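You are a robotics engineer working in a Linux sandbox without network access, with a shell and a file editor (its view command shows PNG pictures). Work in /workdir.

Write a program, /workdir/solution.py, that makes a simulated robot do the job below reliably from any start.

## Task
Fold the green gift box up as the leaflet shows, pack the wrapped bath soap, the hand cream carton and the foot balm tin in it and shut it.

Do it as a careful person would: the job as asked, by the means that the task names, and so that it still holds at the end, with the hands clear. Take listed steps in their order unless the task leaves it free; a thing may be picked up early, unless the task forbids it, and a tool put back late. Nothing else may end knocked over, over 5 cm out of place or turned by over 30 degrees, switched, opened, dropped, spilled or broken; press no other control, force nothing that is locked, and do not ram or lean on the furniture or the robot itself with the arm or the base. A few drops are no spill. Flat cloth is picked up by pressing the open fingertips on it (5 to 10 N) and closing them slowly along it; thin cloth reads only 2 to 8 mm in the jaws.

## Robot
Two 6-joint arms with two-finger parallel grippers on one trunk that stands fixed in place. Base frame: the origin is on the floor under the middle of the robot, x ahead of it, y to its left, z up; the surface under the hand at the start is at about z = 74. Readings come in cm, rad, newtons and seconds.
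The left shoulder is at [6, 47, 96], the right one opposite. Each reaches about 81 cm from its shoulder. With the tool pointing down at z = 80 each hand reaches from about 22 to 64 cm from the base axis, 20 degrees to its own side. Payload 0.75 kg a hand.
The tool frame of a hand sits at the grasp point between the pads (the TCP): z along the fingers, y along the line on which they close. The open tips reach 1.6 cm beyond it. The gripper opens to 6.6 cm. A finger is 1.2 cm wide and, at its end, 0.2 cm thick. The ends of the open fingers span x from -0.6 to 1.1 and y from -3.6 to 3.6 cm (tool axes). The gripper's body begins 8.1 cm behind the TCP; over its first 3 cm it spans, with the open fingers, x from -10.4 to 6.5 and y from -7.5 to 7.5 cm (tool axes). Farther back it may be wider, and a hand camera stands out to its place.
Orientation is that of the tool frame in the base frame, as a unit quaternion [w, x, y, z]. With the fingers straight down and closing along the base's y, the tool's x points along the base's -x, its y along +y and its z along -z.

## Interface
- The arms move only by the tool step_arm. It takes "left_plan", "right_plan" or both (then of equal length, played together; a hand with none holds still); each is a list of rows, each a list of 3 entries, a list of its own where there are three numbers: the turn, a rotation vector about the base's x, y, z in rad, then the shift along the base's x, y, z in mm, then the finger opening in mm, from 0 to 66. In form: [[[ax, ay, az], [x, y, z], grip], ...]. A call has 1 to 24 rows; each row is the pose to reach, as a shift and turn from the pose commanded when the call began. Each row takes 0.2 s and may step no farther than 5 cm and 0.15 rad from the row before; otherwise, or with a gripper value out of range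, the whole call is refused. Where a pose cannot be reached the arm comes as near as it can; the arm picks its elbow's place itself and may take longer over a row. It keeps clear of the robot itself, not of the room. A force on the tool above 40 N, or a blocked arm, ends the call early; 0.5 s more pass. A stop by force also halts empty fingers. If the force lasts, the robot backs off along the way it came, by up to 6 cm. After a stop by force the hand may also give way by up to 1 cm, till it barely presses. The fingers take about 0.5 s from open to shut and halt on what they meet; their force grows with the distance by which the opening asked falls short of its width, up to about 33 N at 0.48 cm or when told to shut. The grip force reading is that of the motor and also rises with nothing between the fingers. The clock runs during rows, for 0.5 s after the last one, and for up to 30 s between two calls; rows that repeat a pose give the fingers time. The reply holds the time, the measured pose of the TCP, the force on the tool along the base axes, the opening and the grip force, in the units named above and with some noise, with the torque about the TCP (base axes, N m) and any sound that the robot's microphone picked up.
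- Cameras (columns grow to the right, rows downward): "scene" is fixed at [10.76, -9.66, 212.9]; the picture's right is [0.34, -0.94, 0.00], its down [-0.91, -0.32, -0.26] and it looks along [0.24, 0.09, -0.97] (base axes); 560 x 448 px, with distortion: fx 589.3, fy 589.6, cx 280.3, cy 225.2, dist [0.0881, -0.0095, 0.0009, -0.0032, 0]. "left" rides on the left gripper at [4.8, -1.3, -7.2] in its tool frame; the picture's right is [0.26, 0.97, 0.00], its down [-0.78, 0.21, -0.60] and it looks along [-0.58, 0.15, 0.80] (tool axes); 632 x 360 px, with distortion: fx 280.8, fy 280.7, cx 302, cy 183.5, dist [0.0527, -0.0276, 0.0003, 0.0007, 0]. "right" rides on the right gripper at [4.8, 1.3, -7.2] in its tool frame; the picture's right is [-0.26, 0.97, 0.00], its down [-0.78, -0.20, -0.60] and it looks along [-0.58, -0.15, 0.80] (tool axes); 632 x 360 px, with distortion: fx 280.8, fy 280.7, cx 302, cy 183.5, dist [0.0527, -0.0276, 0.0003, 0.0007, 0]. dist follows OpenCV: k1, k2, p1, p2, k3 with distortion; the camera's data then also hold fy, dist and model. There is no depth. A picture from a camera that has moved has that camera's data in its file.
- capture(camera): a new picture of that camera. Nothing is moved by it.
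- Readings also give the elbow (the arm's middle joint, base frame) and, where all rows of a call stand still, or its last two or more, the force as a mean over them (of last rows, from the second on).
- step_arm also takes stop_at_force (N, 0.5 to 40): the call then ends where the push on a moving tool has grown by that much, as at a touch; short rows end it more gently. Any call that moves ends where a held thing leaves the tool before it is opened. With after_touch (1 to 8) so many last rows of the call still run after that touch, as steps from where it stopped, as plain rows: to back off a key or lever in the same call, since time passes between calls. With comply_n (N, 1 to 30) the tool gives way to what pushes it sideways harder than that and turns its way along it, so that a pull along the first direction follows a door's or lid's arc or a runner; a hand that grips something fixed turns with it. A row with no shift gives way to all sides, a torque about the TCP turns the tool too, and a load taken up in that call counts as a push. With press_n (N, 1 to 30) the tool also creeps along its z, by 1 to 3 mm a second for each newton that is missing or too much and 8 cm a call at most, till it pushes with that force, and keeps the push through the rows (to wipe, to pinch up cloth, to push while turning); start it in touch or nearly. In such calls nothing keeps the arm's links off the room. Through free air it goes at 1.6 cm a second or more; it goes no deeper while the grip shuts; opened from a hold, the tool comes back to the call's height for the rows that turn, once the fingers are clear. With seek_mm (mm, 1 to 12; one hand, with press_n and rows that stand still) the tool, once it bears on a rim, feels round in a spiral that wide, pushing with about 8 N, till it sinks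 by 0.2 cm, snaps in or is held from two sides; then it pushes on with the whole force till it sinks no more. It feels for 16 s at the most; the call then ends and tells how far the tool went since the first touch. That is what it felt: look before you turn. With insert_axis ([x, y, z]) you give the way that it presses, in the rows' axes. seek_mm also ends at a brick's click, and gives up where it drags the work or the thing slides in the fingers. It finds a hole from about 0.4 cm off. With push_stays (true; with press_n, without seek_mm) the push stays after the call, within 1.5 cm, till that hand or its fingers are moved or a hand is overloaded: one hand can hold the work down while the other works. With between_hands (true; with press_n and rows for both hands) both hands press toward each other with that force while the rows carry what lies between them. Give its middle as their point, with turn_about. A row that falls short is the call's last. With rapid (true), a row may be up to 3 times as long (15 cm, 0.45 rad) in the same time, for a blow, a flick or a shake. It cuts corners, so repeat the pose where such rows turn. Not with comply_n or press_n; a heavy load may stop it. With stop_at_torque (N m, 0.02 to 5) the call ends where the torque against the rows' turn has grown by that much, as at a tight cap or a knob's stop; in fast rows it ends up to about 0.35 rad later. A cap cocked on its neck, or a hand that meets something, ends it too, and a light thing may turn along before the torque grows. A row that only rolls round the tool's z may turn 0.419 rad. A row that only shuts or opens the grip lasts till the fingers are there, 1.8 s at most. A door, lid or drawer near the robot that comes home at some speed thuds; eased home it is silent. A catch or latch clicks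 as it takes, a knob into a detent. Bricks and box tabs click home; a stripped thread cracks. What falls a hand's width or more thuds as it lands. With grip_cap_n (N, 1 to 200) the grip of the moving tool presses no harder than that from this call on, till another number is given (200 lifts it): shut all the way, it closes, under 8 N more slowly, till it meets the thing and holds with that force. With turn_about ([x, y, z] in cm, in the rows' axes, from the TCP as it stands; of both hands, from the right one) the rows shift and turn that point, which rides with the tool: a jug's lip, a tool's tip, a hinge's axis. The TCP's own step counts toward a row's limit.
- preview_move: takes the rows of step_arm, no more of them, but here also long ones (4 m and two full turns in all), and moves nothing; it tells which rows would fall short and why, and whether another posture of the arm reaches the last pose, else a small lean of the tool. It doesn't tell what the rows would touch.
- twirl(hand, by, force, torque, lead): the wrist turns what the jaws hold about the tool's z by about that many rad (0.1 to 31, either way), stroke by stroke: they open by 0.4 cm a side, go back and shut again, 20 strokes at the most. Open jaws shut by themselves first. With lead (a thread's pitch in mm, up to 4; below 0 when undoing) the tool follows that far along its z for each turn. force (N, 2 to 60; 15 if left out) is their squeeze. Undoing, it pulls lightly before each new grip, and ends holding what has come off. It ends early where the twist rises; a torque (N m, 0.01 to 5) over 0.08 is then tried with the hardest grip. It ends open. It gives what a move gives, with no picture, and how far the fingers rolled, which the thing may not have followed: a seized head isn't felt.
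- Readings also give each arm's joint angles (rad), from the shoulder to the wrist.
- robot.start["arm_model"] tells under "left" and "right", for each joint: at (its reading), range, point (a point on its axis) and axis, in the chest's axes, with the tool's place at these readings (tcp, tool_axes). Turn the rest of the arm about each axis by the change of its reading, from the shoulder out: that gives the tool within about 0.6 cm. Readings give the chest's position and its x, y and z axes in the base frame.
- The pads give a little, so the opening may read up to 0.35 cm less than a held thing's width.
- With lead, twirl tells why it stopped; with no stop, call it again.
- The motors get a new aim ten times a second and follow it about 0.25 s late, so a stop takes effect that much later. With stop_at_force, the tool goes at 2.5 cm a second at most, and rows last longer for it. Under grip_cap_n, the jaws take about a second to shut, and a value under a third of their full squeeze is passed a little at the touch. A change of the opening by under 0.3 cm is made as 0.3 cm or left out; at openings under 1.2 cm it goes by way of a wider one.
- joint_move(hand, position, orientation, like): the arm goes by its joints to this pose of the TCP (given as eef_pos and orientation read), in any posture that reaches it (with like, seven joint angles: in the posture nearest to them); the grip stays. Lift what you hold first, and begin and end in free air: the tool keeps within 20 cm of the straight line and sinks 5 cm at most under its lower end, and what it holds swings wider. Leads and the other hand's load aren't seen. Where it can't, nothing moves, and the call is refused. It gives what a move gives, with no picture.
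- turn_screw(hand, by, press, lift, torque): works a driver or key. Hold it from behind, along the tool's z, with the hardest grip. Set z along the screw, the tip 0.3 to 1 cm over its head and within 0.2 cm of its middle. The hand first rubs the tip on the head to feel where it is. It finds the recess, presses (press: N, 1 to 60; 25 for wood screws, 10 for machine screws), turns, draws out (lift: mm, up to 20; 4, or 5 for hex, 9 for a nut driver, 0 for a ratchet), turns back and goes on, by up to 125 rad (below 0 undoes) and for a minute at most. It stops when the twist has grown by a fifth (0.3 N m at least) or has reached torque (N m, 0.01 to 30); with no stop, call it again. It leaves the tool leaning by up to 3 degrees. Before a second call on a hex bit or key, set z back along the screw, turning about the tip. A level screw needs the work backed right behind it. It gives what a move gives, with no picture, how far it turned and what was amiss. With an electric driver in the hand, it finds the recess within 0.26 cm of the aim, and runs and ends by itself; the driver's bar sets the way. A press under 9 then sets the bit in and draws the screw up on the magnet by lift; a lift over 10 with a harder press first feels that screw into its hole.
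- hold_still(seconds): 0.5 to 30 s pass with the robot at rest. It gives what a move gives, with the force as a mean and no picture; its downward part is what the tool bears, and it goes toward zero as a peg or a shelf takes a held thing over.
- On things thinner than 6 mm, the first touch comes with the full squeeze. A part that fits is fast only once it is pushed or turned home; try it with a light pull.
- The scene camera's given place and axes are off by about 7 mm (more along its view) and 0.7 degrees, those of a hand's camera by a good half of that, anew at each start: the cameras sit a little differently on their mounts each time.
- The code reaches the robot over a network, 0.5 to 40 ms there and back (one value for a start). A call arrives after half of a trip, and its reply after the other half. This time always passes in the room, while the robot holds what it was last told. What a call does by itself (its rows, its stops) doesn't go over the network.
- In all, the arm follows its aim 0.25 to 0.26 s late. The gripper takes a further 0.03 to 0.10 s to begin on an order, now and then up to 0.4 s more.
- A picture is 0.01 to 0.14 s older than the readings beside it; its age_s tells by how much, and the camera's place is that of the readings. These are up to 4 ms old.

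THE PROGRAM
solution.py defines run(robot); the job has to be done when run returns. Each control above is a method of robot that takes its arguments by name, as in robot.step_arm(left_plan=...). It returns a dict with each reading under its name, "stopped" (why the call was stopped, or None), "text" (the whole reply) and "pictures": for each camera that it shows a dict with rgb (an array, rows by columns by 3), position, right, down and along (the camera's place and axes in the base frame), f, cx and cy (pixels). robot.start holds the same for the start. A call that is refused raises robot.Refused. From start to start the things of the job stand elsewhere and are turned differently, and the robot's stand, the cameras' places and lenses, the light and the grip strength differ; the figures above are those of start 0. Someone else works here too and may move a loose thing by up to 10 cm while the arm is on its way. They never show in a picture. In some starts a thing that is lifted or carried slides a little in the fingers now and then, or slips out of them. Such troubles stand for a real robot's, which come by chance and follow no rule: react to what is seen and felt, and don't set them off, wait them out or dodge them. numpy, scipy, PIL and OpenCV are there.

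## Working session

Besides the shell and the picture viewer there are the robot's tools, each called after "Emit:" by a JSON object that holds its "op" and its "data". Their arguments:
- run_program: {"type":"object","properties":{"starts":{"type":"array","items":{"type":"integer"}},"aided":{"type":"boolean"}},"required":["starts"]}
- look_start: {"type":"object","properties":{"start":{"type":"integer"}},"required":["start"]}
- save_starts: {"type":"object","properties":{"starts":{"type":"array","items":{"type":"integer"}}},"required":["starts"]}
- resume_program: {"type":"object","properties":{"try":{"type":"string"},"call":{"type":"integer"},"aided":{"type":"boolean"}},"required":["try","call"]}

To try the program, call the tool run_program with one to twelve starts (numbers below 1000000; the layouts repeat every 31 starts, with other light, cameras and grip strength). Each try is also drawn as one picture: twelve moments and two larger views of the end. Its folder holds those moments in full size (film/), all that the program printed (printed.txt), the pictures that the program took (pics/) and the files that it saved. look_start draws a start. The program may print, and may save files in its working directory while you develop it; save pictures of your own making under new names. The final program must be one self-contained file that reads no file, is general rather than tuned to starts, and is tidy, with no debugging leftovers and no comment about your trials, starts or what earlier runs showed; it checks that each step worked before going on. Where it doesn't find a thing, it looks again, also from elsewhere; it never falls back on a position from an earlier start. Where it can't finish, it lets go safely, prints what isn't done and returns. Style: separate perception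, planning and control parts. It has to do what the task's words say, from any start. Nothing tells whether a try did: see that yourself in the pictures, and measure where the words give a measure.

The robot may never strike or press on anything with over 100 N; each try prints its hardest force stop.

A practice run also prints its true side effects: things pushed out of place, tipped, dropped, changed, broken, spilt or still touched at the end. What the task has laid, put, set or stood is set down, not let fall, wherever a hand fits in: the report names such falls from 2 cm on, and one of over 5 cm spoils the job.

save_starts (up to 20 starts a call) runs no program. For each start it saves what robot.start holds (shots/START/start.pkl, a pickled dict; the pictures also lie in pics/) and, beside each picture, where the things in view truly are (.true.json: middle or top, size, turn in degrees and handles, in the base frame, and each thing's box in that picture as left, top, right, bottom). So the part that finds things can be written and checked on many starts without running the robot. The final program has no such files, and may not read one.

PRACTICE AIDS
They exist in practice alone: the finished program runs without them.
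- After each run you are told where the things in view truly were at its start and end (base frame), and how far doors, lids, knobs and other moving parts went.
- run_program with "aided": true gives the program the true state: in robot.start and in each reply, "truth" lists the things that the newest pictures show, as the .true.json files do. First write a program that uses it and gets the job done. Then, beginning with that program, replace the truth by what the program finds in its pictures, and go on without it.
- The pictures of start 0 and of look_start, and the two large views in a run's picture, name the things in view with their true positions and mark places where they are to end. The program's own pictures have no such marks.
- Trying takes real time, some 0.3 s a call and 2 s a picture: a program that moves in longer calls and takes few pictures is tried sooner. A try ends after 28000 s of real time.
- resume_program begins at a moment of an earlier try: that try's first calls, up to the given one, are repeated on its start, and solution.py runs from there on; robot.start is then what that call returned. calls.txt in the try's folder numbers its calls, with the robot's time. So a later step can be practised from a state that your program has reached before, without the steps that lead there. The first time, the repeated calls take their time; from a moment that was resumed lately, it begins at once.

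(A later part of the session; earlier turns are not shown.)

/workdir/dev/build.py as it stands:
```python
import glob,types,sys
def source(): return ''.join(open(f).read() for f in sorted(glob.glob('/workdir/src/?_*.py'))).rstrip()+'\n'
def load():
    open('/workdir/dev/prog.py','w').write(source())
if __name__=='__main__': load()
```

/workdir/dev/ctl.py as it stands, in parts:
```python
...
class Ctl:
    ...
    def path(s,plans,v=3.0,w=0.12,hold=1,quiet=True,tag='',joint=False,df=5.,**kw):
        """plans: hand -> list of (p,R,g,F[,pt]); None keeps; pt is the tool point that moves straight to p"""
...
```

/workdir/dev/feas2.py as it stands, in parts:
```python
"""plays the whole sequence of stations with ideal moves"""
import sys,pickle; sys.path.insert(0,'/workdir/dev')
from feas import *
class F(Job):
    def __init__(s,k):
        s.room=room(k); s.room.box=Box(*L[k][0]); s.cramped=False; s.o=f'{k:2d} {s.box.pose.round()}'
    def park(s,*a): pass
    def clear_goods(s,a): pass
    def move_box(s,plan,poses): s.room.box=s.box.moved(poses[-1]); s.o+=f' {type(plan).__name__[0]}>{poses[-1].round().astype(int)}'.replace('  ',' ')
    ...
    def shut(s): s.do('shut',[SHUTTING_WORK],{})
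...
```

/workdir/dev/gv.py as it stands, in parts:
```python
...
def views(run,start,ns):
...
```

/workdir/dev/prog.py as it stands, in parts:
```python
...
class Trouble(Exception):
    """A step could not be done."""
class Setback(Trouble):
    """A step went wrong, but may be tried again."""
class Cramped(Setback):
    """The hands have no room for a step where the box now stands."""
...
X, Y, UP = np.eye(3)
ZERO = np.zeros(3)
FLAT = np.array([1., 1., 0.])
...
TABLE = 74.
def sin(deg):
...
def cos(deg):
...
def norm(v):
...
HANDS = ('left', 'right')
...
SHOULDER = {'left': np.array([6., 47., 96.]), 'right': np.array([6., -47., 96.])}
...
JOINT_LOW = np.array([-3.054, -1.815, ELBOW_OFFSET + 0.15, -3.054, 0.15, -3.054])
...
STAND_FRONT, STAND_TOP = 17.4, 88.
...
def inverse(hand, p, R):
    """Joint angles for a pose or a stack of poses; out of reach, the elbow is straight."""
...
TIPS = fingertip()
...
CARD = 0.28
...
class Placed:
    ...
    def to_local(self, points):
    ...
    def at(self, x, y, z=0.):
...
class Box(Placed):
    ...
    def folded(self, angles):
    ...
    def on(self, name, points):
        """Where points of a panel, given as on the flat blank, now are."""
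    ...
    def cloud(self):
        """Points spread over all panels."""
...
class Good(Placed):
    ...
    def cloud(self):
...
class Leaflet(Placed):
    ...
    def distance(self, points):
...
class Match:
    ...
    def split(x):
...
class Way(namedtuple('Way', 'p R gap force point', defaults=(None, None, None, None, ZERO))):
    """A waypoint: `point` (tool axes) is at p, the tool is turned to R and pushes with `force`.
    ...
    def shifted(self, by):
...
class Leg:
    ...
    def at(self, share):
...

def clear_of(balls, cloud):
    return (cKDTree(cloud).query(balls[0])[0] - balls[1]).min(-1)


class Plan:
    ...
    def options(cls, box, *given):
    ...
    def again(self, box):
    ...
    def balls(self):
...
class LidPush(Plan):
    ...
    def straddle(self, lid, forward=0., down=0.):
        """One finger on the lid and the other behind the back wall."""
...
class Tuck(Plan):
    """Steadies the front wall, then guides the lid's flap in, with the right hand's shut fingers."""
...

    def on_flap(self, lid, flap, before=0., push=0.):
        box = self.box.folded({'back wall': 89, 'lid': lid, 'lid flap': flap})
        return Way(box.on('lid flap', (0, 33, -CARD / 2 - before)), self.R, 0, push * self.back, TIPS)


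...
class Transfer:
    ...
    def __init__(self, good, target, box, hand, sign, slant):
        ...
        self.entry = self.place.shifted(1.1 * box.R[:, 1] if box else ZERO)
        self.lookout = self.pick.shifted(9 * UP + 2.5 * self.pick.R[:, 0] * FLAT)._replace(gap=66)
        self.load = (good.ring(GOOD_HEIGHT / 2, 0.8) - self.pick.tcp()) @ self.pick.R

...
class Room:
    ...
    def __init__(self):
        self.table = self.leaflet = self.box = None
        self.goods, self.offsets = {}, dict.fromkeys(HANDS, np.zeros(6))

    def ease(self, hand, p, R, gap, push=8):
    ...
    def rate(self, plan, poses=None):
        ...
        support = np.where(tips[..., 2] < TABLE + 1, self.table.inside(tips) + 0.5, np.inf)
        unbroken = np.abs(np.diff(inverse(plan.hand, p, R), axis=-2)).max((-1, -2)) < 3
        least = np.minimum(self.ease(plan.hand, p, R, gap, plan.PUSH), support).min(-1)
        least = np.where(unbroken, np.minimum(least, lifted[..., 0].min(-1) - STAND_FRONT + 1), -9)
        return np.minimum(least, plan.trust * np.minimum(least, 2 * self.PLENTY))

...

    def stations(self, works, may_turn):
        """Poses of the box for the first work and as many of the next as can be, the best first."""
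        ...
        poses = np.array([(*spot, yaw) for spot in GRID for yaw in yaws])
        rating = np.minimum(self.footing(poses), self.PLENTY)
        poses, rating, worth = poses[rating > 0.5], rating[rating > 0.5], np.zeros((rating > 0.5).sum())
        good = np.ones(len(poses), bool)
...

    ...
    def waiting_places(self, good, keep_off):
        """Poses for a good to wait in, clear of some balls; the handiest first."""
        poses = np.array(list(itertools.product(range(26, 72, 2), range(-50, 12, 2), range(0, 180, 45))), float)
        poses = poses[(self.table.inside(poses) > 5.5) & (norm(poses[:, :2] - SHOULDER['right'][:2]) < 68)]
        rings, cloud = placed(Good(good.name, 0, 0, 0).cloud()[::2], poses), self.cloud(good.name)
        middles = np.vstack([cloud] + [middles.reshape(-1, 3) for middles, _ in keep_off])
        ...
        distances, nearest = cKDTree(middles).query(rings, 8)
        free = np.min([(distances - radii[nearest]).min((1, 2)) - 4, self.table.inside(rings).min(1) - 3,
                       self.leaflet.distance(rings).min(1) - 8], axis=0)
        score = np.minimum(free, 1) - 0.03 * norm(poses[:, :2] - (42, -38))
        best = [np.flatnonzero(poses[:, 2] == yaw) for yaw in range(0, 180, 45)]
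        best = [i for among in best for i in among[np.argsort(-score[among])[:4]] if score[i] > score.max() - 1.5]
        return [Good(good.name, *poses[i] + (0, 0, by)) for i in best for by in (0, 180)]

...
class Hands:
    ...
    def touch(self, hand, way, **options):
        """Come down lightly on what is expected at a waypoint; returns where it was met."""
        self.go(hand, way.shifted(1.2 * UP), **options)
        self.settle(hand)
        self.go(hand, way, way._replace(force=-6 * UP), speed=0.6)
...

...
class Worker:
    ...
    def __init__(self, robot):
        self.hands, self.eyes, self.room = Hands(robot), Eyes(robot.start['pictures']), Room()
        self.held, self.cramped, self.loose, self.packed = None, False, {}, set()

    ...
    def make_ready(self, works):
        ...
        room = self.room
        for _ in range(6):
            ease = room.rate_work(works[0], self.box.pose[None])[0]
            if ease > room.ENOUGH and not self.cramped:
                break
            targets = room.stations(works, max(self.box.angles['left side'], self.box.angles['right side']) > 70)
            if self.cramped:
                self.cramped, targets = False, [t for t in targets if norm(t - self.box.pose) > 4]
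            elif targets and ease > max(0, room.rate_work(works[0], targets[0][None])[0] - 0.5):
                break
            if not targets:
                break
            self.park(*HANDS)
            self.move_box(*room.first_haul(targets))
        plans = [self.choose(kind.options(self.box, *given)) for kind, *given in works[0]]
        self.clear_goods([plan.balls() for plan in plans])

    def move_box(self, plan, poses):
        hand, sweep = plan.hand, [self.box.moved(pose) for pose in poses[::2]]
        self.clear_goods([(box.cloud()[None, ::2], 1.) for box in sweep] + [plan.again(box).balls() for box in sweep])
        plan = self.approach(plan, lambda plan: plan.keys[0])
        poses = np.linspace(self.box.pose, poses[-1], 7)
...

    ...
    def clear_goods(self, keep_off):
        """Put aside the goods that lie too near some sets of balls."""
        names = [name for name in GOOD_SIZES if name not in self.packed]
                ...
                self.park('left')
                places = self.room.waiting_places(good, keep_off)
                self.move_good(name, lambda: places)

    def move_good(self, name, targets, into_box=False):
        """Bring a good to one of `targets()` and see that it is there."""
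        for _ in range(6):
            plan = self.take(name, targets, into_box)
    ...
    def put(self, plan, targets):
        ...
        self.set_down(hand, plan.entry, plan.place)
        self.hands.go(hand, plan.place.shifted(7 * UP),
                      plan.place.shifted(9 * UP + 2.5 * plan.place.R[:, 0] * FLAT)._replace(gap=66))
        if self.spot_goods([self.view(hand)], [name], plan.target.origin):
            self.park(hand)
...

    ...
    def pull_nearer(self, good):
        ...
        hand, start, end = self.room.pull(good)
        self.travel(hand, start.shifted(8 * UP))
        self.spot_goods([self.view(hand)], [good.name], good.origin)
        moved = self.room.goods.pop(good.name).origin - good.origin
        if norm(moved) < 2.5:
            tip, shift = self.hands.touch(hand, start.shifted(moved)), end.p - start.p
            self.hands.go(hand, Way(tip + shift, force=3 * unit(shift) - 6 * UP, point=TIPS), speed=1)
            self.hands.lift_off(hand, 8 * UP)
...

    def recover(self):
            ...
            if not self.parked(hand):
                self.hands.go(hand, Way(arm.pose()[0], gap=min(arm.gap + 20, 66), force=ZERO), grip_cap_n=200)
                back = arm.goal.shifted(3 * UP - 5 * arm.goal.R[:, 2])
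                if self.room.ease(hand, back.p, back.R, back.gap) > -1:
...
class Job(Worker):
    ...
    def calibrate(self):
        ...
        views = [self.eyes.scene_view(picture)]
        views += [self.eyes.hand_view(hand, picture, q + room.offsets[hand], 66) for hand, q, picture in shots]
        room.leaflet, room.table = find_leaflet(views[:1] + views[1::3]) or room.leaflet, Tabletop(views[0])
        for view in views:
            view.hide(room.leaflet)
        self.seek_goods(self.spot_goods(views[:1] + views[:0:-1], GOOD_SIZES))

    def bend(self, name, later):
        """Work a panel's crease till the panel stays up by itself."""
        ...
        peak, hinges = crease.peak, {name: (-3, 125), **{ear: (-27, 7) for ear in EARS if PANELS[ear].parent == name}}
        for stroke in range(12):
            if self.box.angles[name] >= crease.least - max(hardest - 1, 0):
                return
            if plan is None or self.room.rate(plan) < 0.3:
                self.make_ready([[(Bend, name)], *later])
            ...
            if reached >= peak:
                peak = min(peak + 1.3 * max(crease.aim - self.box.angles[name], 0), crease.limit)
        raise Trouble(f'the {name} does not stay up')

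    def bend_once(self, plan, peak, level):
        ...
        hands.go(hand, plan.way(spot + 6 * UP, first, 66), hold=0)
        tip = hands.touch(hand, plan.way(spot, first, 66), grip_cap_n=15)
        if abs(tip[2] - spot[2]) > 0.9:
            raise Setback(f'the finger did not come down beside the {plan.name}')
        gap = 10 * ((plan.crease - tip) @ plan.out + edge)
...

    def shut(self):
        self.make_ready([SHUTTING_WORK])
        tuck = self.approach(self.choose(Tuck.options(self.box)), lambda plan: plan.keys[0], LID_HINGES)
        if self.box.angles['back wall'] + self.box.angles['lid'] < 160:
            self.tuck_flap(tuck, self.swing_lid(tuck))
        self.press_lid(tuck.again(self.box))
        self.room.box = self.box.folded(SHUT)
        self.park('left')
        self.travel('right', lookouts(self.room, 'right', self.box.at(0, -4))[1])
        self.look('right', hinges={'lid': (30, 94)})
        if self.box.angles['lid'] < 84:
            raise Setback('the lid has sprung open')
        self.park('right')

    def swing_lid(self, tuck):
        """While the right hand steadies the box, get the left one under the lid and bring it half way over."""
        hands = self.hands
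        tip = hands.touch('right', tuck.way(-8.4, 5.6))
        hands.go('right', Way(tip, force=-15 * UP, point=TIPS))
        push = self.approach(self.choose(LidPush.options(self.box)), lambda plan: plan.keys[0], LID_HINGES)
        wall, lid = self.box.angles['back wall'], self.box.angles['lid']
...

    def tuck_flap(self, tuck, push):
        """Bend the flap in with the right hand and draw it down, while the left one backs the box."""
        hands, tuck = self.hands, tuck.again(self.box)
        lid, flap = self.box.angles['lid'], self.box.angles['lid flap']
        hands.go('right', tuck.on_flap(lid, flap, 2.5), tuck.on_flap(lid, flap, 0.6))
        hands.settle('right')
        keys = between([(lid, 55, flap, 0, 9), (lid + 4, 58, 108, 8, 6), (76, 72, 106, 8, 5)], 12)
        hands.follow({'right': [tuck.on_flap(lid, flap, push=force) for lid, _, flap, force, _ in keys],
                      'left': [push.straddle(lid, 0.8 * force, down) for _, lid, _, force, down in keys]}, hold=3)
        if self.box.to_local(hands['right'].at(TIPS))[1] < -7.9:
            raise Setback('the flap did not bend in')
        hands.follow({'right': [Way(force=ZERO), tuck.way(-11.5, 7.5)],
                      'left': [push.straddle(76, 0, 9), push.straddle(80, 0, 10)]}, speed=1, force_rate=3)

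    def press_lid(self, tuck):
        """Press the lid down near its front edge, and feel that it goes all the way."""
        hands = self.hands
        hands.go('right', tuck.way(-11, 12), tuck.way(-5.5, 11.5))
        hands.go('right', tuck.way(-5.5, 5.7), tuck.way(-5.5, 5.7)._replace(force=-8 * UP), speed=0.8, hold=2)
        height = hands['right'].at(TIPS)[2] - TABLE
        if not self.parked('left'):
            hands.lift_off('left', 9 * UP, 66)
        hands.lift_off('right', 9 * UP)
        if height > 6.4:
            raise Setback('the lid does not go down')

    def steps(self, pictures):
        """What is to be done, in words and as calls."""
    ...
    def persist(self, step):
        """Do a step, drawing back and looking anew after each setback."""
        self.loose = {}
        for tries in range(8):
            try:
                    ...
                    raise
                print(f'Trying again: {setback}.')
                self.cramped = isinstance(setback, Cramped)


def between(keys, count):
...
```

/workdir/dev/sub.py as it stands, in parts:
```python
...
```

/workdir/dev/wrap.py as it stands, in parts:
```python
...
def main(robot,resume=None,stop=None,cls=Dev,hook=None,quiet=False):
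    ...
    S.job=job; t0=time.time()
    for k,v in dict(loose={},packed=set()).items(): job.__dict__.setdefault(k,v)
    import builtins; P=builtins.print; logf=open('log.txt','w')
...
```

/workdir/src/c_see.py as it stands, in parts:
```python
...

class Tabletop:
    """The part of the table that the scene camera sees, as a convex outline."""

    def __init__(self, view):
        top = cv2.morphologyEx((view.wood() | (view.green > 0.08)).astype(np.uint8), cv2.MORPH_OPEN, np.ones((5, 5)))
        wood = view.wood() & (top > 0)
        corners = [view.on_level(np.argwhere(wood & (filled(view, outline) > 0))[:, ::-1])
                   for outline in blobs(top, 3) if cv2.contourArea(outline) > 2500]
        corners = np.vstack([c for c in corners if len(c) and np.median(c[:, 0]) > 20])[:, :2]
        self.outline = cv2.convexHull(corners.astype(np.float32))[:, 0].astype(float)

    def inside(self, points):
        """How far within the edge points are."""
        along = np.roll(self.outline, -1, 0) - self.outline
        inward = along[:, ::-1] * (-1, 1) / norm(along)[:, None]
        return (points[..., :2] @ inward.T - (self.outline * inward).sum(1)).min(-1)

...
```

```bash
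cd /workdir; cp -r src src_109; cat > /tmp/e.py <<'E'
import sys; sys.path.insert(0,'/workdir/dev')
from sub import *
cut('c_see','class Tabletop:','    def inside(self, points):','''class Tabletop:
    """The part of the table that has been seen, as a convex outline; a hand's camera counts where it looks steeply."""

    def __init__(self, scene, *hand_views):
        patches = []
        for view in (scene, *hand_views):
            top = binary_opening((view.wood() | (view.green > 0.08)) & (view.free > 0), np.ones((5, 5)))
            for outline in blobs(top, 3):
                if cv2.contourArea(outline) > 2500:
                    spots = view.on_level(np.argwhere(view.wood() & top & (filled(view, outline) > 0))[:, ::-1])
                    steep = norm((spots - view.position) * FLAT) < 1.7 * (view.position[2] - TABLE)
                    patches.append(spots if view is scene else spots[steep])
        spots = np.vstack([patch[:, :2] for patch in patches if len(patch) and np.median(patch[:, 0]) > 20])
        self.outline = cv2.convexHull(spots.astype(np.float32))[:, 0].astype(float)

''')
sub('d_plan',
('''        self.lookout = self.pick.shifted(9 * UP + 2.5 * self.pick.R[:, 0] * FLAT)._replace(gap=66)
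''','''        self.lookout, self.review = (way.shifted(way.R @ (2.5, 0, -9 - 0.07 * slant))._replace(gap=66)
                                     for way in (self.pick, self.place))
'''),
('''        self.goods, self.offsets = {}, dict.fromkeys(HANDS, np.zeros(6))
''','''        self.goods, self.offsets, self.cramped = {}, dict.fromkeys(HANDS, np.zeros(6)), []
'''),
('''        unbroken = np.abs(np.diff(inverse(plan.hand, p, R), axis=-2)).max((-1, -2)) < 3
        least = np.minimum(self.ease(plan.hand, p, R, gap, plan.PUSH), support).min(-1)
        least = np.where(unbroken, np.minimum(least, lifted[..., 0].min(-1) - STAND_FRONT + 1), -9)
''','''        least = np.minimum(self.ease(plan.hand, p, R, gap, plan.PUSH), support).min(-1)
        least = np.min([least, lifted[..., 0].min(-1) - STAND_FRONT + 1, wrist_ease(inverse(plan.hand, p, R))], axis=0)
'''),
('''def clear_of(balls, cloud):''','''def wrist_ease(q):
    """How far the wrist keeps from going straight, where it would flip, between a row of joint angles; in cm."""
    bends = q[..., 4, None] * np.stack([np.cos(q[..., 3]), np.sin(q[..., 3])], -1)
    least = norm(np.linspace(bends[..., :-1, :], bends[..., 1:, :], 12)).min((0, -1))
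    return np.where(np.abs(np.diff(q, axis=-2)).max((-1, -2)) < 3, 25 * (least - JOINT_LOW[4]), -9)


def clear_of(balls, cloud):'''),
('''    def stations(self, works, may_turn):''','''    def roomy(self, poses):
        """Whether poses of the box are away from those in which it was found cramped."""
        return np.all([norm(poses - pose) > 4 for pose in self.cramped] + [np.ones(poses.shape[:-1])], axis=0)

    def stations(self, works, may_turn):'''),
('''        rating = np.minimum(self.footing(poses), self.PLENTY)
''','''        rating = np.minimum(self.footing(poses), self.PLENTY) * self.roomy(poses)
'''),
('''        """Poses for a good to wait in, clear of some balls; the handiest first."""
        poses = np.array(list(itertools.product(range(26, 72, 2), range(-50, 12, 2), range(0, 180, 45))), float)
        poses = poses[(self.table.inside(poses) > 5.5) & (norm(poses[:, :2] - SHOULDER['right'][:2]) < 68)]
''','''        """The handiest poses for a good to wait in, clear of some balls; there may be none."""
        poses = np.array(list(itertools.product(range(26, 72, 2), range(-56, 12, 2), range(0, 180, 45))), float)
        poses = poses[(self.table.inside(poses) > 4) & (norm(poses[:, :2] - SHOULDER['right'][:2]) < 68)]
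'''),
('''        free = np.min([(distances - radii[nearest]).min((1, 2)) - 4, self.table.inside(rings).min(1) - 3,
                       self.leaflet.distance(rings).min(1) - 8], axis=0)
        score = np.minimum(free, 1) - 0.03 * norm(poses[:, :2] - (42, -38))
        best = [np.flatnonzero(poses[:, 2] == yaw) for yaw in range(0, 180, 45)]
''','''        free = np.min([(distances - radii[nearest]).min((1, 2)) - 2.6, self.table.inside(rings).min(1) - 1.6,
                       self.leaflet.distance(rings).min(1) - 6], axis=0)
        score = np.minimum(free, 2.5) - 0.03 * norm(poses[:, :2] - (42, -38))
        best = [np.flatnonzero((poses[:, 2] == yaw) & (free > 0)) for yaw in range(0, 180, 45)]
'''),
('''        return Way(box.on('lid flap', (0, 33, -CARD / 2 - before)), self.R, 0, push * self.back, TIPS)''',
 '''        return Way(box.on('lid flap', (0, 34.5, -CARD / 2 - before)), self.R, 0, push * self.back, TIPS)'''),
('''    def on_flap(self, lid, flap, before=0., push=0.):
''','''    def on_flap(self, lid, flap, before=0., push=0.):
        """The fingertips on the outside of the flap, by its free edge."""
'''))
sub('e_control',('''        self.go(hand, way.shifted(1.2 * UP), **options)
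''','''        self.go(hand, way.shifted(1.2 * UP)._replace(force=ZERO), **options)
'''))
sub('f_skills',
("self.held, self.cramped, self.loose, self.packed = None, False, {}, set()","self.held, self.loose, self.packed = None, {}, set()"),
('''        for _ in range(6):
            ease = room.rate_work(works[0], self.box.pose[None])[0]
            if ease > room.ENOUGH and not self.cramped:
                break
            targets = room.stations(works, max(self.box.angles['left side'], self.box.angles['right side']) > 70)
            if self.cramped:
                self.cramped, targets = False, [t for t in targets if norm(t - self.box.pose) > 4]
            elif targets and ease > max(0, room.rate_work(works[0], targets[0][None])[0] - 0.5):
                break
            if not targets:
                break
''','''        for _ in range(8):
            ease = room.rate_work(works[0], self.box.pose[None])[0] * room.roomy(self.box.pose)
            if ease > room.ENOUGH:
                break
            targets = room.stations(works, max(self.box.angles['left side'], self.box.angles['right side']) > 70)
            if not targets or ease > max(0, room.rate_work(works[0], targets[0][None])[0] - 0.5):
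                break
'''),
('''        self.clear_goods([plan.balls() for plan in plans])

''','''        if not self.clear_goods([plan.balls() for plan in plans]):
            raise Cramped('the goods cannot be put out of the way')

'''),
('''        self.clear_goods([(box.cloud()[None, ::2], 1.) for box in sweep] + [plan.again(box).balls() for box in sweep])
''','''        if not self.clear_goods([balls for box in sweep for balls in ((box.cloud()[::2], 1.), plan.again(box).balls())]):
            return self.room.cramped.append(poses[-1])
'''),
('''        """Put aside the goods that lie too near some sets of balls."""''','''        """Put aside the goods that lie too near some sets of balls; returns whether there was room for that."""'''),
('''                places = self.room.waiting_places(good, keep_off)
                self.move_good(name, lambda: places)
''','''                places = self.room.waiting_places(good, keep_off)
                if not places:
                    return False
                self.move_good(name, lambda: places)
        return True
'''),
('''        self.hands.go(hand, plan.place.shifted(7 * UP),
                      plan.place.shifted(9 * UP + 2.5 * plan.place.R[:, 0] * FLAT)._replace(gap=66))
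''','''        self.hands.go(hand, plan.place.shifted(7 * UP), plan.review.shifted(0.05 * plan.style[2] * UP))
'''),
('''        self.travel(hand, start.shifted(8 * UP))
''','''        self.travel(hand, start.shifted(8 * UP)._replace(gap=66), hold=3)
'''),
('''            tip, shift = self.hands.touch(hand, start.shifted(moved)), end.p - start.p
''','''            self.hands.go(hand, Way(gap=0), hold=3)
            tip, shift = self.hands.touch(hand, start.shifted(moved)), end.p - start.p
'''),
('''                self.hands.go(hand, Way(arm.pose()[0], gap=min(arm.gap + 20, 66), force=ZERO), grip_cap_n=200)
''','''                gap = min(arm.gap + 20, 66) if arm.gap > 1 else 0
                self.hands.go(hand, Way(arm.pose()[0], gap=gap, force=ZERO), grip_cap_n=200)
'''))
sub('g_job',
('''        views += [self.eyes.hand_view(hand, picture, q + room.offsets[hand], 66) for hand, q, picture in shots]
        room.leaflet, room.table = find_leaflet(views[:1] + views[1::3]) or room.leaflet, Tabletop(views[0])
        for view in views:
            view.hide(room.leaflet)
''','''        views += [self.eyes.hand_view(hand, picture, q + room.offsets[hand], 66) for hand, q, picture in shots]
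        room.leaflet = find_leaflet(views[:1] + views[1::3]) or room.leaflet
        for view in views:
            view.hide(room.leaflet)
        views.append(self.view('right'))
        room.table = Tabletop(*views)
'''),
('''        for stroke in range(12):
            if self.box.angles[name] >= crease.least - max(hardest - 1, 0):
                return
''','''        for stroke in itertools.count():
            if self.box.angles[name] >= crease.least - max(hardest - 1, 0):
                return
            if stroke == 14:
                raise Trouble(f'the {name} does not stay up')
'''),
('''                peak = min(peak + 1.3 * max(crease.aim - self.box.angles[name], 0), crease.limit)
        raise Trouble(f'the {name} does not stay up')
''','''                peak = min(peak + 1.3 * max(crease.aim - self.box.angles[name], 0), crease.limit)
'''),
('''        tip = hands.touch(hand, plan.way(spot, first, 66), grip_cap_n=15)
        if abs(tip[2] - spot[2]) > 0.9:
''','''        aim = spot
        for _ in range(3):
            tip = hands.touch(hand, plan.way(aim, first, 66), grip_cap_n=15)
            astray = (tip - spot) @ plan.out
            if astray > -0.25:
                break
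            aim = aim - astray * plan.out
        if abs(tip[2] - spot[2]) > 0.9:
'''),
('''                print(f'Trying again: {setback}.')
                self.cramped = isinstance(setback, Cramped)
''','''                print(f'Trying again: {setback}.')
                if isinstance(setback, Cramped):
                    self.room.cramped.append(self.box.pose)
'''),
('''        self.loose = {}
        for tries in range(8):''','''        self.loose, self.room.cramped = {}, []
        for tries in range(8):'''))
cut('g_job','    def shut(self):','    def swing_lid(self, tuck):','''    def shut(self):
        self.make_ready([SHUTTING_WORK])
        tuck = self.approach(self.choose(Tuck.options(self.box)), lambda plan: plan.keys[0], LID_HINGES)
        if self.box.angles['back wall'] + self.box.angles['lid'] < 160:
            self.tuck_flap(tuck, self.swing_lid(tuck))
            self.check_shut(80)
        self.press_lid(tuck)
        self.check_shut(84)
        self.park('right')

    def check_shut(self, least):
        """See that the lid stays down with no hand on it."""
        self.room.box = self.box.folded(SHUT)
        self.park('left')
        self.travel('right', lookouts(self.room, 'right', self.box.at(0, -4))[1])
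        self.look('right', hinges={'lid': (30, 94)})
        if self.box.angles['lid'] < least:
            raise Setback('the lid has sprung open')

''')
cut('g_job','    def tuck_flap(self, tuck, push):','    def steps(self, pictures):','''    def tuck_flap(self, tuck, push):
        """Bend the flap in with the right hand and guide it into the box, while the left one presses the lid down."""
        hands, tuck = self.hands, tuck.again(self.box)
        lid, flap = self.box.angles['lid'], self.box.angles['lid flap']
        hands.go('right', tuck.on_flap(lid, flap, 2.5), tuck.on_flap(lid, flap, 0.6))
        hands.settle('right')
        bent = min(177 - lid, 118)
        hands.go('right', *[tuck.on_flap(lid, angle, push=force)
                            for angle, force in between([(flap, 0), (bent, 3)], 10)])
        keys = between([(lid, 55, bent, 0, 9), (72, 127 - lid, 112, 2, 9), (73, 139 - lid, 110, 2, 16)], 9)
        hands.follow({'right': [tuck.on_flap(lid, flap, push=3) for lid, _, flap, _, _ in keys],
                      'left': [push.straddle(lid, forward, down) for _, lid, _, forward, down in keys]}, hold=4)
        hands.follow({'right': [Way(force=ZERO), tuck.way(-11.5, 7.5)],
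                      'left': [Way(), push.straddle(143 - lid, 0, 14)]}, speed=1, force_rate=3, hold=2)
        hands.lift_off('left', 9 * UP, 66)

    def press_lid(self, tuck):
        """Press the lid home near its front edge."""
        hands, tuck = self.hands, tuck.again(self.box)
        self.travel('right', tuck.way(-5.5, 11.5))
        hands.go('right', tuck.way(-5.5, 5.7), tuck.way(-5.5, 5.7)._replace(force=-8 * UP), speed=0.8, hold=2)
        hands.lift_off('right', 9 * UP)

''')
E
python3 /tmp/e.py; grep -n "^def blobs" -A8 src/c_see.py; sed -i 's/s.cramped=False; //; s/def clear_goods(s,a): pass/def clear_goods(s,a): return True/' dev/feas2.py; sed -i "s/    for k,v in dict(loose={},packed=set()).items(): job.__dict__.setdefault(k,v)/    for k,v in dict(loose={},packed=set()).items(): job.__dict__.setdefault(k,v)\n    job.room.__dict__.setdefault('cramped',[])/" dev/wrap.py; python3 dev/build.py; python3 dev/feas2.py
```

```text
311:def blobs(mask, closing):
312-    """The outlines of a mask's patches, the largest first."""
313-    mask = cv2.morphologyEx(mask.astype(np.uint8), cv2.MORPH_CLOSE, np.ones((closing, closing), np.uint8))
314-    return sorted(cv2.findContours(mask, cv2.RETR_EXTERNAL, cv2.CHAIN_APPROX_NONE)[0], key=cv2.contourArea)[::-1]
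315-
316-
317-def filled(view, outline):
318-    return cv2.fillConvexPoly(np.zeros(view.light.shape, np.float32), cv2.convexHull(outline), 1)
319-
 0 [41.  4. 21.] C>[ 40  0 -10] 1s
 1 [39. 23. 32.] C>[38 0 0] C>[ 38  0 -10] 1s
 2 [ 47.  14. -14.] D>[ 42 18 -14] C>[ 40  0 -10] 1s
 3 [50. 25. 18.] C>[38 0 0] C>[ 38  0 -10] 1s
 4 [43. 13. 13.] C>[ 40  0 -10] 1s
 5 [38.  4. 27.] C>[40 -2 0] 1s
 6 [40. 26. 16.] C>[38 0 0] C>[ 38  0 -10] 1s
 7 [28. 20. 26.] D>[34 8 26] C>[41 8 20] C>[40 -4 10] C>[ 54 -12 50] C>[41 2 20] 1s
 8 [31. 23.  2.] D>[34 22 2] C>[40 14 10] C>[38 -2 10] C>[ 35 -2 -10] 1s
 9 [42.  9. -9.] D>[41 14 -9] C>[ 40  0 -10] 1s
10 [49. -3. 17.] D>[41 8 17] C>[ 40  0 -10] 1s
11 [ 44.   5. -17.] D>[ 40 14 -17] C>[ 40  0 -10] 1s
12 [43. 11. 27.] C>[ 40  0 -10] 1s
13 [43. 13. 31.] C>[38 0 0] C>[ 38  0 -10] 1s
14 [ 34.   4. -22.] C>[41 12 0] C>[40 -2 0] 1s
15 [28. 12. 22.] D>[38 12 22] C>[ 40  0 -10] 1s
16 [ 33.  19. -18.] C>[ 41 20 -10] C>[ 40  0 -10] 1s
17 [ 48.   5. -13.] D>[ 40 14 -13] C>[ 40  0 -10] 1s
18 [46. 15.  7.] C>[ 35  2 -20] C>[ 40  0 -10] 1s
19 [48. 10. -2.] D>[41 12 -2] C>[ 40  0 -10] 1s
20 [46. 14. -8.] D>[41 14 -8] C>[ 40  0 -10] 1s
21 [ 34.  19. -37.] D>[ 35  0 -37] C>[ 38 12 -24] C>[ 40  0 -10] 3s
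22 [36. 12. -7.] C>[ 41 14 -10] C>[ 40  0 -10] 1s
23 [44. 15. 22.] C>[38 0 0] C>[ 38  0 -10] 1s
24 [28. 15. 21.] D>[ 40 -14 21] C>[42 0 20] C>[40 -6 10] C>[44 2 10] 1s
25 [34. 21. 48.] C>[42 10 20] C>[ 40  0 -10] C>[41 -2 20] front:0.4 C>[44 2 10] 1s
26 [44. 16.  0.] C>[ 40  0 -10] 1s
27 [44. 12.  1.] C>[ 35  2 -20] C>[ 40  0 -10] 1s
28 [36. 16. 23.] C>[40 -2 0] 1s
29 [46. 20.  4.] C>[38 0 0] C>[ 38  0 -10] 1s
30 [44. 22. 11.] C>[38 0 0] C>[ 38  0 -10] 1s
```

```bash
cd /workdir; cat > dev/tshut.py <<'E'
from wrap import *
def hook(job):
    H=job.hands; f0=H.follow; S=H.robot
    def follow(plans,**kw):
        f0(plans,**kw); fr=sys._getframe(1); names=[]
        while fr and len(names)<3: names.append((fr.f_code.co_name,fr.f_lineno)); fr=fr.f_back
        n=[x[0] for x in names]
        if 'tuck_flap' in n[:2] and 'settle' not in n:
            H.capture('scene'); b=job.box; r,l=H['right'],H['left']
            print([round(S.truth[k]['now']) for k in('back wall','lid','lid flap')],S.tbox().pose,'r',b.to_local(r.at(TIPS))[1:],b.to_local(r.goal.p+r.goal.R@TIPS)[1:],np.round(S.last['right_wrist_force'])[1:],'l',b.to_local(l.at(TIPS))[1:],np.round(S.last['left_wrist_force'])[1:])
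    H.follow=follow
    try: job.shut()
    except Setback as e: print('SETBACK',e)
def go(robot,run,start): main(robot,resume=(run,17,start),hook=hook)
E
cat > solution.py <<'E'
import sys; sys.path.insert(0,'/workdir/dev')
from tshut import *
def run(robot): go(robot,109,357)
E
grep -h "== 17" runs/109_*/log.txt runs/103_*/log.txt | cut -c1-12 | tr '\n' ' '; grep -l "== 17" runs/109_*/log.txt runs/103_*/log.txt | tr '\n' ' '
```

```text
== 17 #621 s == 17 #562 s == 17 #606 s == 17 #680 s == 17 #635 s == 17 #624 s == 17 #674 s == 17 #588 s == 17 #713 s == 17 #631 s == 17 #617 s runs/109_start354/log.txt runs/109_start355/log.txt runs/109_start356/log.txt runs/109_start357/log.txt runs/109_start361/log.txt runs/103_start341/log.txt runs/103_start343/log.txt runs/103_start345/log.txt runs/103_start348/log.txt runs/103_start350/log.txt runs/103_start352/log.txt 
```

Emit:
{"op": "resume_program", "data": {"try": "109_start357", "call": 680, "aided": true}}

```text
start 357: the program ran to its end; ended at 1192 s after 39 calls; force stops 0; side effects: none; picture: runs/117_start357/film.png
truly, at the start (base frame, cm): green gift box middle [32.5, 18.7, 74.1], turned -18.0 degrees; wrapped bath soap middle [37.0, -9.0, 75.1], turned 169.0 degrees; green gift box inside top [32.6, 18.9, 74.3], turned -18.0 degrees; hand cream carton middle [24.8, -13.8, 75.1], turned 60.0 degrees; foot balm tin middle [38.5, -23.0, 75.1], turned -1.0 degrees; green gift box back wall middle [36.1, 29.5, 74.1], turned to -0.0 degrees (shut 90.0, open 0.0); green gift box right side middle [44.2, 14.9, 74.1], turned to 0.0 degrees (shut 90.0, open 0.0); green gift box right back ear middle [47.8, 25.6, 74.1], turned to 0.0 degrees (shut 90.0, open 0.0); green gift box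 front wall middle [29.0, 8.0, 74.1], turned to -0.0 degrees (shut 90.0, open 0.0); green gift box left side middle [20.9, 22.6, 74.1], turned to 0.0 degrees (shut 90.0, open 0.0); green gift box inner wall middle [27.1, 2.4, 74.1], turned to -0.0 degrees (shut 90.0, open 0.0); green gift box right front ear middle [40.7, 4.2, 74.1], turned to -0.0 degrees (shut 90.0, open 0.0); green gift box left back ear middle [24.4, 33.3, 74.1], turned to 0.0 degrees (shut 90.0, open 0.0); green gift box wall top middle [28.0, 5.2, 74.1], turned to -0.0 degrees (shut 90.0, open 0.0); green gift box lid middle [39.5, 39.7, 74.1], turned to 0.0 degrees (shut 90.0, open 0.0); green gift box right lid wing middle [50.3, 36.5, 74.1], turned to 0.0 degrees (shut 90.0, open 0.0)
truly, at the end (base frame, cm): green gift box middle [36.5, 0.9, 74.1], turned -9.0 degrees; wrapped bath soap middle [38.5, -2.6, 75.4], turned 81.0 degrees; foot balm tin middle [39.2, 5.6, 75.4], turned 167.0 degrees; green gift box back wall middle [37.8, 9.5, 76.8], turned to 87.7 degrees (shut 90.0, open 0.0); green gift box wall top middle [35.3, -7.4, 79.5], turned to 86.9 degrees (shut 90.0, open 0.0); green gift box front wall middle [35.2, -7.7, 76.8], turned to 89.5 degrees (shut 90.0, open 0.0); green gift box right front ear middle [42.0, -8.4, 76.8], turned to 89.6 degrees (shut 90.0, open 0.0); green gift box inner wall middle [35.3, -7.0, 76.9], turned to 92.4 degrees (shut 90.0, open 0.0); green gift box right back ear middle [44.4, 8.1, 76.8], turned to 89.5 degrees (shut 90.0, open 0.0); green gift box lid flap middle [35.4, -6.6, 77.0], turned to 86.6 degrees (shut 90.0, open 0.0)
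truly, parts that move: green gift box back wall turns from 90 (shut) to 0 (open) degrees: -0 at the start, -1.1 to 90.5 on the way, 87.7 at the end; green gift box right side turns from 90 (shut) to 0 (open) degrees: 0 at the start, 0 to 143.3 on the way, 89.6 at the end; green gift box right back ear turns from 90 (shut) to 0 (open) degrees: 0 at the start, -20.9 to 160.7 on the way, 89.5 at the end; green gift box front wall turns from 90 (shut) to 0 (open) degrees: -0 at the start, -0.1 to 90.5 on the way, 89.5 at the end; green gift box left side turns from 90 (shut) to 0 (open) degrees: 0 at the start, 0 to 148.6 on the way, 89.6 at the end; green gift box inner wall turns from 90 (shut) to 0 (open) degrees: -0 at the start, -0.1 to 114.3 on the way, 92.4 at the end; green gift box right front ear turns from 90 (shut) to 0 (open) degrees: -0 at the start, -20.9 to 161.1 on the way, 89.6 at the end; green gift box left back ear turns from 90 (shut) to 0 (open) degrees: 0 at the start, -32.7 to 158.6 on the way, 89.5 at the end
  plan Tuck (1,) 5.0 
  #683 approach r [36.9  2.3 -8.7] e[0.1 0.8 0. ] bw=12/21 l=9/-1 trim[-0.2  0.4  0.2]0.7 w0.000
  plan LidPush (1,) 5.0 
  #690 approach l [36.9  2.4 -8.4] e[0.1 0.8 0.4] bw=17/21 l=6/-1 trim[-0.  -0.   0.2]0.4 w0.000
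  #698 swing_lid r [36.9  2.4 -7.8] e[0.1 0.9 0.9]  trim[-0.   0.1 -0.1]0.2 w0.040
[90, 58, 70] [36.8  1.5 -8.8] r [-8.9 11.6] [-9.1 11.4] [-3.  1.] l [7.7 5.8] [-1.  5.]
[90, 61, 129] [36.7  1.5 -8.6] r [-5.7  9.4] [-5.8  9.4] [-6.  1.] l [7.7 5.6] [2. 6.]
[90, 76, 126] [36.8  1.5 -8.7] r [-6.9  5.6] [-6.8  6.3] [-3.  0.] l [7.6 5.2] [10. 24.]
[90, 92, 88] [36.6  1.5 -8.5] r [-11.4   7.5] [-11.5   7.5] [ 2. -3.] l [7.6 4.5] [ 5. 15.]
  #712 check_shut r [36.6  1.8 -7.8] e[0.1 0.9 0.7] l=90/91 trim[-0.   0.1  0.4]0.4 w0.001
  #718 check_shut r [36.6  1.7 -7.8] e[0.1 0.8 0.8] l=93/93 trim[-0.   0.1  0.5]0.4 w0.002
travel err [0.5 0.5 0.6] [-0.1  0.1 -0.2]
#719 [29s] bw=88 fw=90 iw=92 lbe=90 lfe=90 llw=90 ls=90 l=93 lf=87 rbe=90 rfe=90 rlw=90 rs=90 wt=87
```

```bash
cd /workdir; cat > solution.py <<'E'
import sys; sys.path.insert(0,'/workdir/dev')
from tshut import *
import glob
def run(robot):
    for run_,start in ((109,356),(109,355),(109,354),(109,361),(103,341),(103,348),(103,343),(103,345),(103,350),(103,352),(109,357)):
        d=f'/workdir/runs/{run_}_start{start}'; n=pickle.load(open(d+'/marks.pkl','rb'))[17][0]
        t=float(open(d+'/calls.txt').read().split('\n')[n-1].split()[1])
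        if abs(t-robot.start.get('t',-1))<0.15: return go(robot,run_,start)
    print(robot.start.keys(),robot.start.get('text','')[:100])
E
for r in 109_start356 109_start355 103_start341; do n=$(grep -h "== 17" runs/$r/log.txt | sed 's/.*#\([0-9]*\).*/\1/'); sed -n "${n}p" runs/$r/calls.txt; done
```

```text
606 1065.3 s capture
562 977.6 s capture
624 1059.2 s capture
```

```bash
cd /workdir; cat > dev/rs.sh <<'E'
#!/bin/bash
printf "import sys; sys.path.insert(0,'/workdir/dev')\nfrom $1 import *\ndef run(robot): go(robot,$2,$3)\n" > /workdir/solution.py
E
chmod +x dev/rs.sh; dev/rs.sh tshut 109 356
```

```text
(no output)
```

Emit:
{"op": "resume_program", "data": {"try": "109_start356", "call": 606, "aided": true}}

```text
start 356: the program ran to its end; ended at 1132 s after 41 calls; force stops 2, the hardest at 40 N; side effects: none; picture: runs/118_start356/film.png
truly, at the start (base frame, cm): green gift box middle [28.3, 12.0, 74.1], turned 22.0 degrees; wrapped bath soap middle [25.7, -20.5, 75.1], turned 105.0 degrees; green gift box inside top [28.2, 12.2, 74.3], turned 22.0 degrees; hand cream carton middle [33.7, -14.7, 75.1], turned 97.0 degrees; foot balm tin middle [29.5, -33.4, 75.1], turned -138.0 degrees; green gift box front wall middle [32.5, 1.5, 74.1], turned to -0.0 degrees (shut 90.0, open 0.0); green gift box wall top middle [33.6, -1.3, 74.1], turned to -0.0 degrees (shut 90.0, open 0.0); green gift box right front ear middle [43.9, 6.1, 74.1], turned to -0.0 degrees (shut 90.0, open 0.0); green gift box right side middle [39.7, 16.6, 74.1], turned to 0.0 degrees (shut 90.0, open 0.0); green gift box inner wall middle [34.7, -4.0, 74.1], turned to -0.0 degrees (shut 90.0, open 0.0); green gift box left front ear middle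 [21.0, -3.0, 74.1], turned to -0.0 degrees (shut 90.0, open 0.0); green gift box left side middle [16.8, 7.5, 74.1], turned to 0.0 degrees (shut 90.0, open 0.0); green gift box back wall middle [24.1, 22.6, 74.1], turned to -0.0 degrees (shut 90.0, open 0.0); green gift box right back ear middle [35.5, 27.1, 74.1], turned to 0.0 degrees (shut 90.0, open 0.0); green gift box lid middle [20.1, 32.6, 74.1], turned to -0.0 degrees (shut 90.0, open 0.0); green gift box right lid wing middle [30.4, 37.1, 74.1], turned to 0.0 degrees (shut 90.0, open 0.0)
truly, at the end (base frame, cm): green gift box middle [35.5, 1.6, 74.1], turned -4.0 degrees; wrapped bath soap middle [37.8, -1.8, 75.4], turned 86.0 degrees; green gift box inside top [35.5, 1.8, 74.3], turned -4.0 degrees; hand cream carton middle [31.6, 2.0, 75.4], turned 87.0 degrees; foot balm tin middle [37.7, 6.2, 75.4], turned 173.0 degrees; green gift box lid flap middle [36.1, 9.1, 94.5], turned to 77.5 degrees (shut 90.0, open 0.0); green gift box wall top middle [34.9, -6.7, 79.5], turned to 84.3 degrees (shut 90.0, open 0.0); green gift box left lid wing middle [27.0, 11.1, 86.4], turned to 90.9 degrees (shut 90.0, open 0.0); green gift box left front ear middle [28.2, -6.2, 76.9], turned to 89.6 degrees (shut 90.0, open 0.0); green gift box inner wall middle [34.9, -6.3, 76.9], turned to 94.9 degrees (shut 90.0, open 0.0); green gift box lid middle [36.3, 12.5, 86.3], turned to 47.8 degrees (shut 90.0, open 0.0); green gift box front wall middle [34.9, -7.0, 76.8], turned to 89.5 degrees (shut 90.0, open 0.0); green gift box left side middle [25.8, 2.3, 76.8], turned to 88.9 degrees (shut 90.0, open 0.0); green gift box right lid wing middle [45.3, 9.8, 86.4], turned to 90.6 degrees (shut 90.0, open 0.0); green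 gift box right front ear middle [41.7, -7.2, 76.9], turned to 89.6 degrees (shut 90.0, open 0.0); green gift box left back ear middle [29.4, 10.5, 76.9], turned to 88.7 degrees (shut 90.0, open 0.0)
truly, parts that move: green gift box front wall turns from 90 (shut) to 0 (open) degrees: -0 at the start, -0.1 to 91.5 on the way, 89.5 at the end; green gift box wall top turns from 90 (shut) to 0 (open) degrees: -0 at the start, -0.1 to 84.8 on the way, 84.3 at the end; green gift box right front ear turns from 90 (shut) to 0 (open) degrees: -0 at the start, -21.6 to 158.2 on the way, 89.6 at the end; green gift box right side turns from 90 (shut) to 0 (open) degrees: 0 at the start, 0 to 144.2 on the way, 88.9 at the end; green gift box inner wall turns from 90 (shut) to 0 (open) degrees: -0 at the start, -0.1 to 120.5 on the way, 94.9 at the end; green gift box left front ear turns from 90 (shut) to 0 (open) degrees: -0 at the start, -19.3 to 159 on the way, 89.6 at the end; green gift box left side turns from 90 (shut) to 0 (open) degrees: 0 at the start, 0 to 143.4 on the way, 88.9 at the end; green gift box back wall turns from 90 (shut) to 0 (open) degrees: -0 at the start, -1.6 to 90.6 on the way, 50.4 at the end
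  plan Tuck (1,) 5.0 
  #609 approach r [35.6  2.4 -5.6] e[ 0.  -0.6 -1.2] bw=13/21 l=8/-1 trim[-0.2 -0.3 -0. ]0.6 w0.004
  plan LidPush (1,) 5.0 
  #618 approach l [35.6  2.4 -5.4] e[-0.1 -0.7 -1.1] bw=18/21 l=3/-1 trim[0.  0.  0.2]0.6 w0.000
  #626 swing_lid r [35.6  2.5 -5.5] e[-0.  -0.6 -1.1]  trim[-0.  -0.4  0.3]1.5 w0.044
[90, 58, 72] [35.6  3.1 -4.2] r [-8.7 12.2] [-8.6 12.5] [-3.  2.] l [7.8 5.8] [1. 6.]
[90, 61, 132] [35.6  3.1 -4.1] r [-5.3 10.4] [-5.4 10.4] [-6.  3.] l [7.9 5.8] [2. 5.]
[91, 79, 124] [35.6  3.  -4.3] r [-6.7  5.8] [-6.8  6.3] [-1. -1.] l [7.8 5.3] [12. 23.]
[91, 85, 114] [35.6  2.8 -4.3] r [-11.3   7.5] [-11.5   7.5] [ 4. -3.] l [7.6 5.1] [ 8. 21.]
  #641 check_shut r [35.6  1.8 -4.9] e[ 0.1  0.1 -0.9] l=90/48 trim[-0.2  0.5 -0.2]1.5 w0.225
  #647 check_shut r [35.2  3.8 -0.2] e[-0.3  2.2  3.9] l=23/48 trim[-0.1  1.6 -0.7]2.2 w0.226
SETBACK the lid has sprung open
travel err [0.4 0.5 0.6] [-0.1  0.1 -0.2]
#647 [34s] bw=50 fw=90 iw=95 lbe=89 lfe=90 llw=91 ls=89 l=48 lf=78 rbe=88 rfe=90 rlw=91 rs=89 wt=84
```

```bash
cd /workdir; dev/rs.sh tshut 109 355
```

```text
(no output)
```

Emit:
{"op": "resume_program", "data": {"try": "109_start355", "call": 562, "aided": true}}

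```text
start 355: the program ran to its end; ended at 1031 s after 35 calls; force stops 1, the hardest at 40 N; side effects: none; picture: runs/119_start355/film.png
truly, at the start (base frame, cm): green gift box middle [34.3, 4.1, 74.1], turned -22.0 degrees; wrapped bath soap middle [55.7, -23.9, 75.1], turned 14.0 degrees; green gift box inside top [34.4, 4.3, 74.3], turned -22.0 degrees; hand cream carton middle [28.6, -36.2, 75.1], turned -99.0 degrees; foot balm tin middle [24.2, -26.7, 75.1], turned 179.0 degrees; green gift box back wall middle [38.5, 14.6, 74.1], turned to -0.0 degrees (shut 90.0, open 0.0); green gift box left side middle [22.9, 8.7, 74.1], turned to 0.0 degrees (shut 90.0, open 0.0); green gift box right side middle [45.7, -0.5, 74.1], turned to 0.0 degrees (shut 90.0, open 0.0); green gift box front wall middle [30.1, -6.4, 74.1], turned to -0.0 degrees (shut 90.0, open 0.0); green gift box left back ear middle [27.1, 19.1, 74.1], turned to 0.0 degrees (shut 90.0, open 0.0); green gift box wall top middle [29.0, -9.2, 74.1], turned to -0.0 degrees (shut 90.0, open 0.0); green gift box right back ear middle [49.9, 10.0, 74.1], turned to 0.0 degrees (shut 90.0, open 0.0); green gift box left front ear middle [18.7, -1.8, 74.1], turned to -0.0 degrees (shut 90.0, open 0.0); green gift box right front ear middle [41.5, -10.9, 74.1], turned to -0.0 degrees (shut 90.0, open 0.0); green gift box inner wall middle [27.9, -11.9, 74.1], turned to -0.0 degrees (shut 90.0, open 0.0); green gift box lid middle [42.6, 24.6, 74.1], turned to 0.0 degrees (shut 90.0, open 0.0)
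truly, at the end (base frame, cm): green gift box middle [35.6, -1.7, 74.1], turned -8.0 degrees; wrapped bath soap middle [37.9, -5.1, 75.4], turned 81.0 degrees; green gift box inside top [35.7, -1.5, 74.3], turned -8.0 degrees; hand cream carton middle [32.2, -1.1, 75.4], turned -98.0 degrees; foot balm tin middle [38.5, 3.0, 75.4], turned 79.0 degrees; green gift box lid flap middle [36.7, 6.0, 94.6], turned to 76.8 degrees (shut 90.0, open 0.0); green gift box left lid wing middle [27.8, 8.4, 86.4], turned to 91.9 degrees (shut 90.0, open 0.0); green gift box wall top middle [34.5, -9.9, 79.5], turned to 86.9 degrees (shut 90.0, open 0.0); green gift box lid middle [37.2, 9.2, 86.3], turned to 47.1 degrees (shut 90.0, open 0.0); green gift box left side middle [26.0, -0.3, 76.8], turned to 89.0 degrees (shut 90.0, open 0.0); green gift box left front ear middle [27.8, -9.0, 76.8], turned to 89.6 degrees (shut 90.0, open 0.0); green gift box inner wall middle [34.5, -9.6, 76.9], turned to 92.3 degrees (shut 90.0, open 0.0); green gift box front wall middle [34.4, -10.3, 76.8], turned to 89.5 degrees (shut 90.0, open 0.0); green gift box left back ear middle [30.1, 7.6, 76.8], turned to 88.8 degrees (shut 90.0, open 0.0); green gift box right lid wing middle [45.9, 5.9, 86.4], turned to 92.7 degrees (shut 90.0, open 0.0); green gift box right front ear middle [41.2, -10.9, 76.8], turned to 89.6 degrees (shut 90.0, open 0.0)
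truly, parts that move: green gift box back wall turns from 90 (shut) to 0 (open) degrees: -0 at the start, -1.2 to 90.6 on the way, 50.3 at the end; green gift box left side turns from 90 (shut) to 0 (open) degrees: 0 at the start, 0 to 145.7 on the way, 89 at the end; green gift box right side turns from 90 (shut) to 0 (open) degrees: 0 at the start, 0 to 149.3 on the way, 89 at the end; green gift box front wall turns from 90 (shut) to 0 (open) degrees: -0 at the start, -0.1 to 90.8 on the way, 89.5 at the end; green gift box left back ear turns from 90 (shut) to 0 (open) degrees: 0 at the start, -27 to 158.6 on the way, 88.8 at the end; green gift box wall top turns from 90 (shut) to 0 (open) degrees: -0 at the start, -0.1 to 87.1 on the way, 86.9 at the end; green gift box right back ear turns from 90 (shut) to 0 (open) degrees: 0 at the start, -36.4 to 157.9 on the way, 88 at the end; green gift box left front ear turns from 90 (shut) to 0 (open) degrees: -0 at the start, -27.1 to 161.1 on the way, 89.6 at the end
  plan Tuck (1,) 5.0 
  #565 approach r [36.4 -0.3 -9.3] e[ 0.3 -0.2 -0.8] bw=17/22 l=5/-1 trim[-0.1  0.3  0.1]0.2 w0.000
  plan LidPush (1,) 5.0 
  #574 approach l [36.4 -0.3 -9.1] e[ 0.3 -0.2 -0.5] bw=21/22 l=2/-1 trim[ 0.1 -0.1  0.2]0.3 w0.000
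  #582 swing_lid r [36.3 -0.5 -8.5] e[ 0.4 -0.3 -0.5]  trim[0.  0.1 0.1]0.2 w0.036
[90, 51, 71] [35.9 -0.2 -7.9] r [-7.9 14. ] [-7.7 14.3] [-4.  0.] l [8.1 6. ] [0. 7.]
[90, 52, 127] [35.9 -0.2 -8. ] r [-4.8 11.9] [-4.8 11.8] [-6.  1.] l [8.1 6. ] [2. 9.]
[91, 78, 124] [35.9 -0.3 -8.1] r [-6.9  5.9] [-6.8  6.3] [-2. -1.] l [7.8 5.5] [12. 26.]
[91, 85, 114] [35.9 -0.4 -8. ] r [-11.5   7.5] [-11.5   7.5] [ 2. -2.] l [7.7 5.2] [10. 24.]
  #597 check_shut r [36.3 -0.5 -8.5] e[ 0.7  1.2 -0.6] l=92/47 trim[0. 0. 0.]0.0 w0.253
SETBACK the box does not look as it should
travel err [0.4 0.5 0.5] [-0.1  0.1 -0.2]
#597 [29s] bw=50 fw=90 iw=92 lbe=89 lfe=90 llw=92 ls=89 l=47 lf=77 rbe=88 rfe=90 rlw=93 rs=89 wt=87
```

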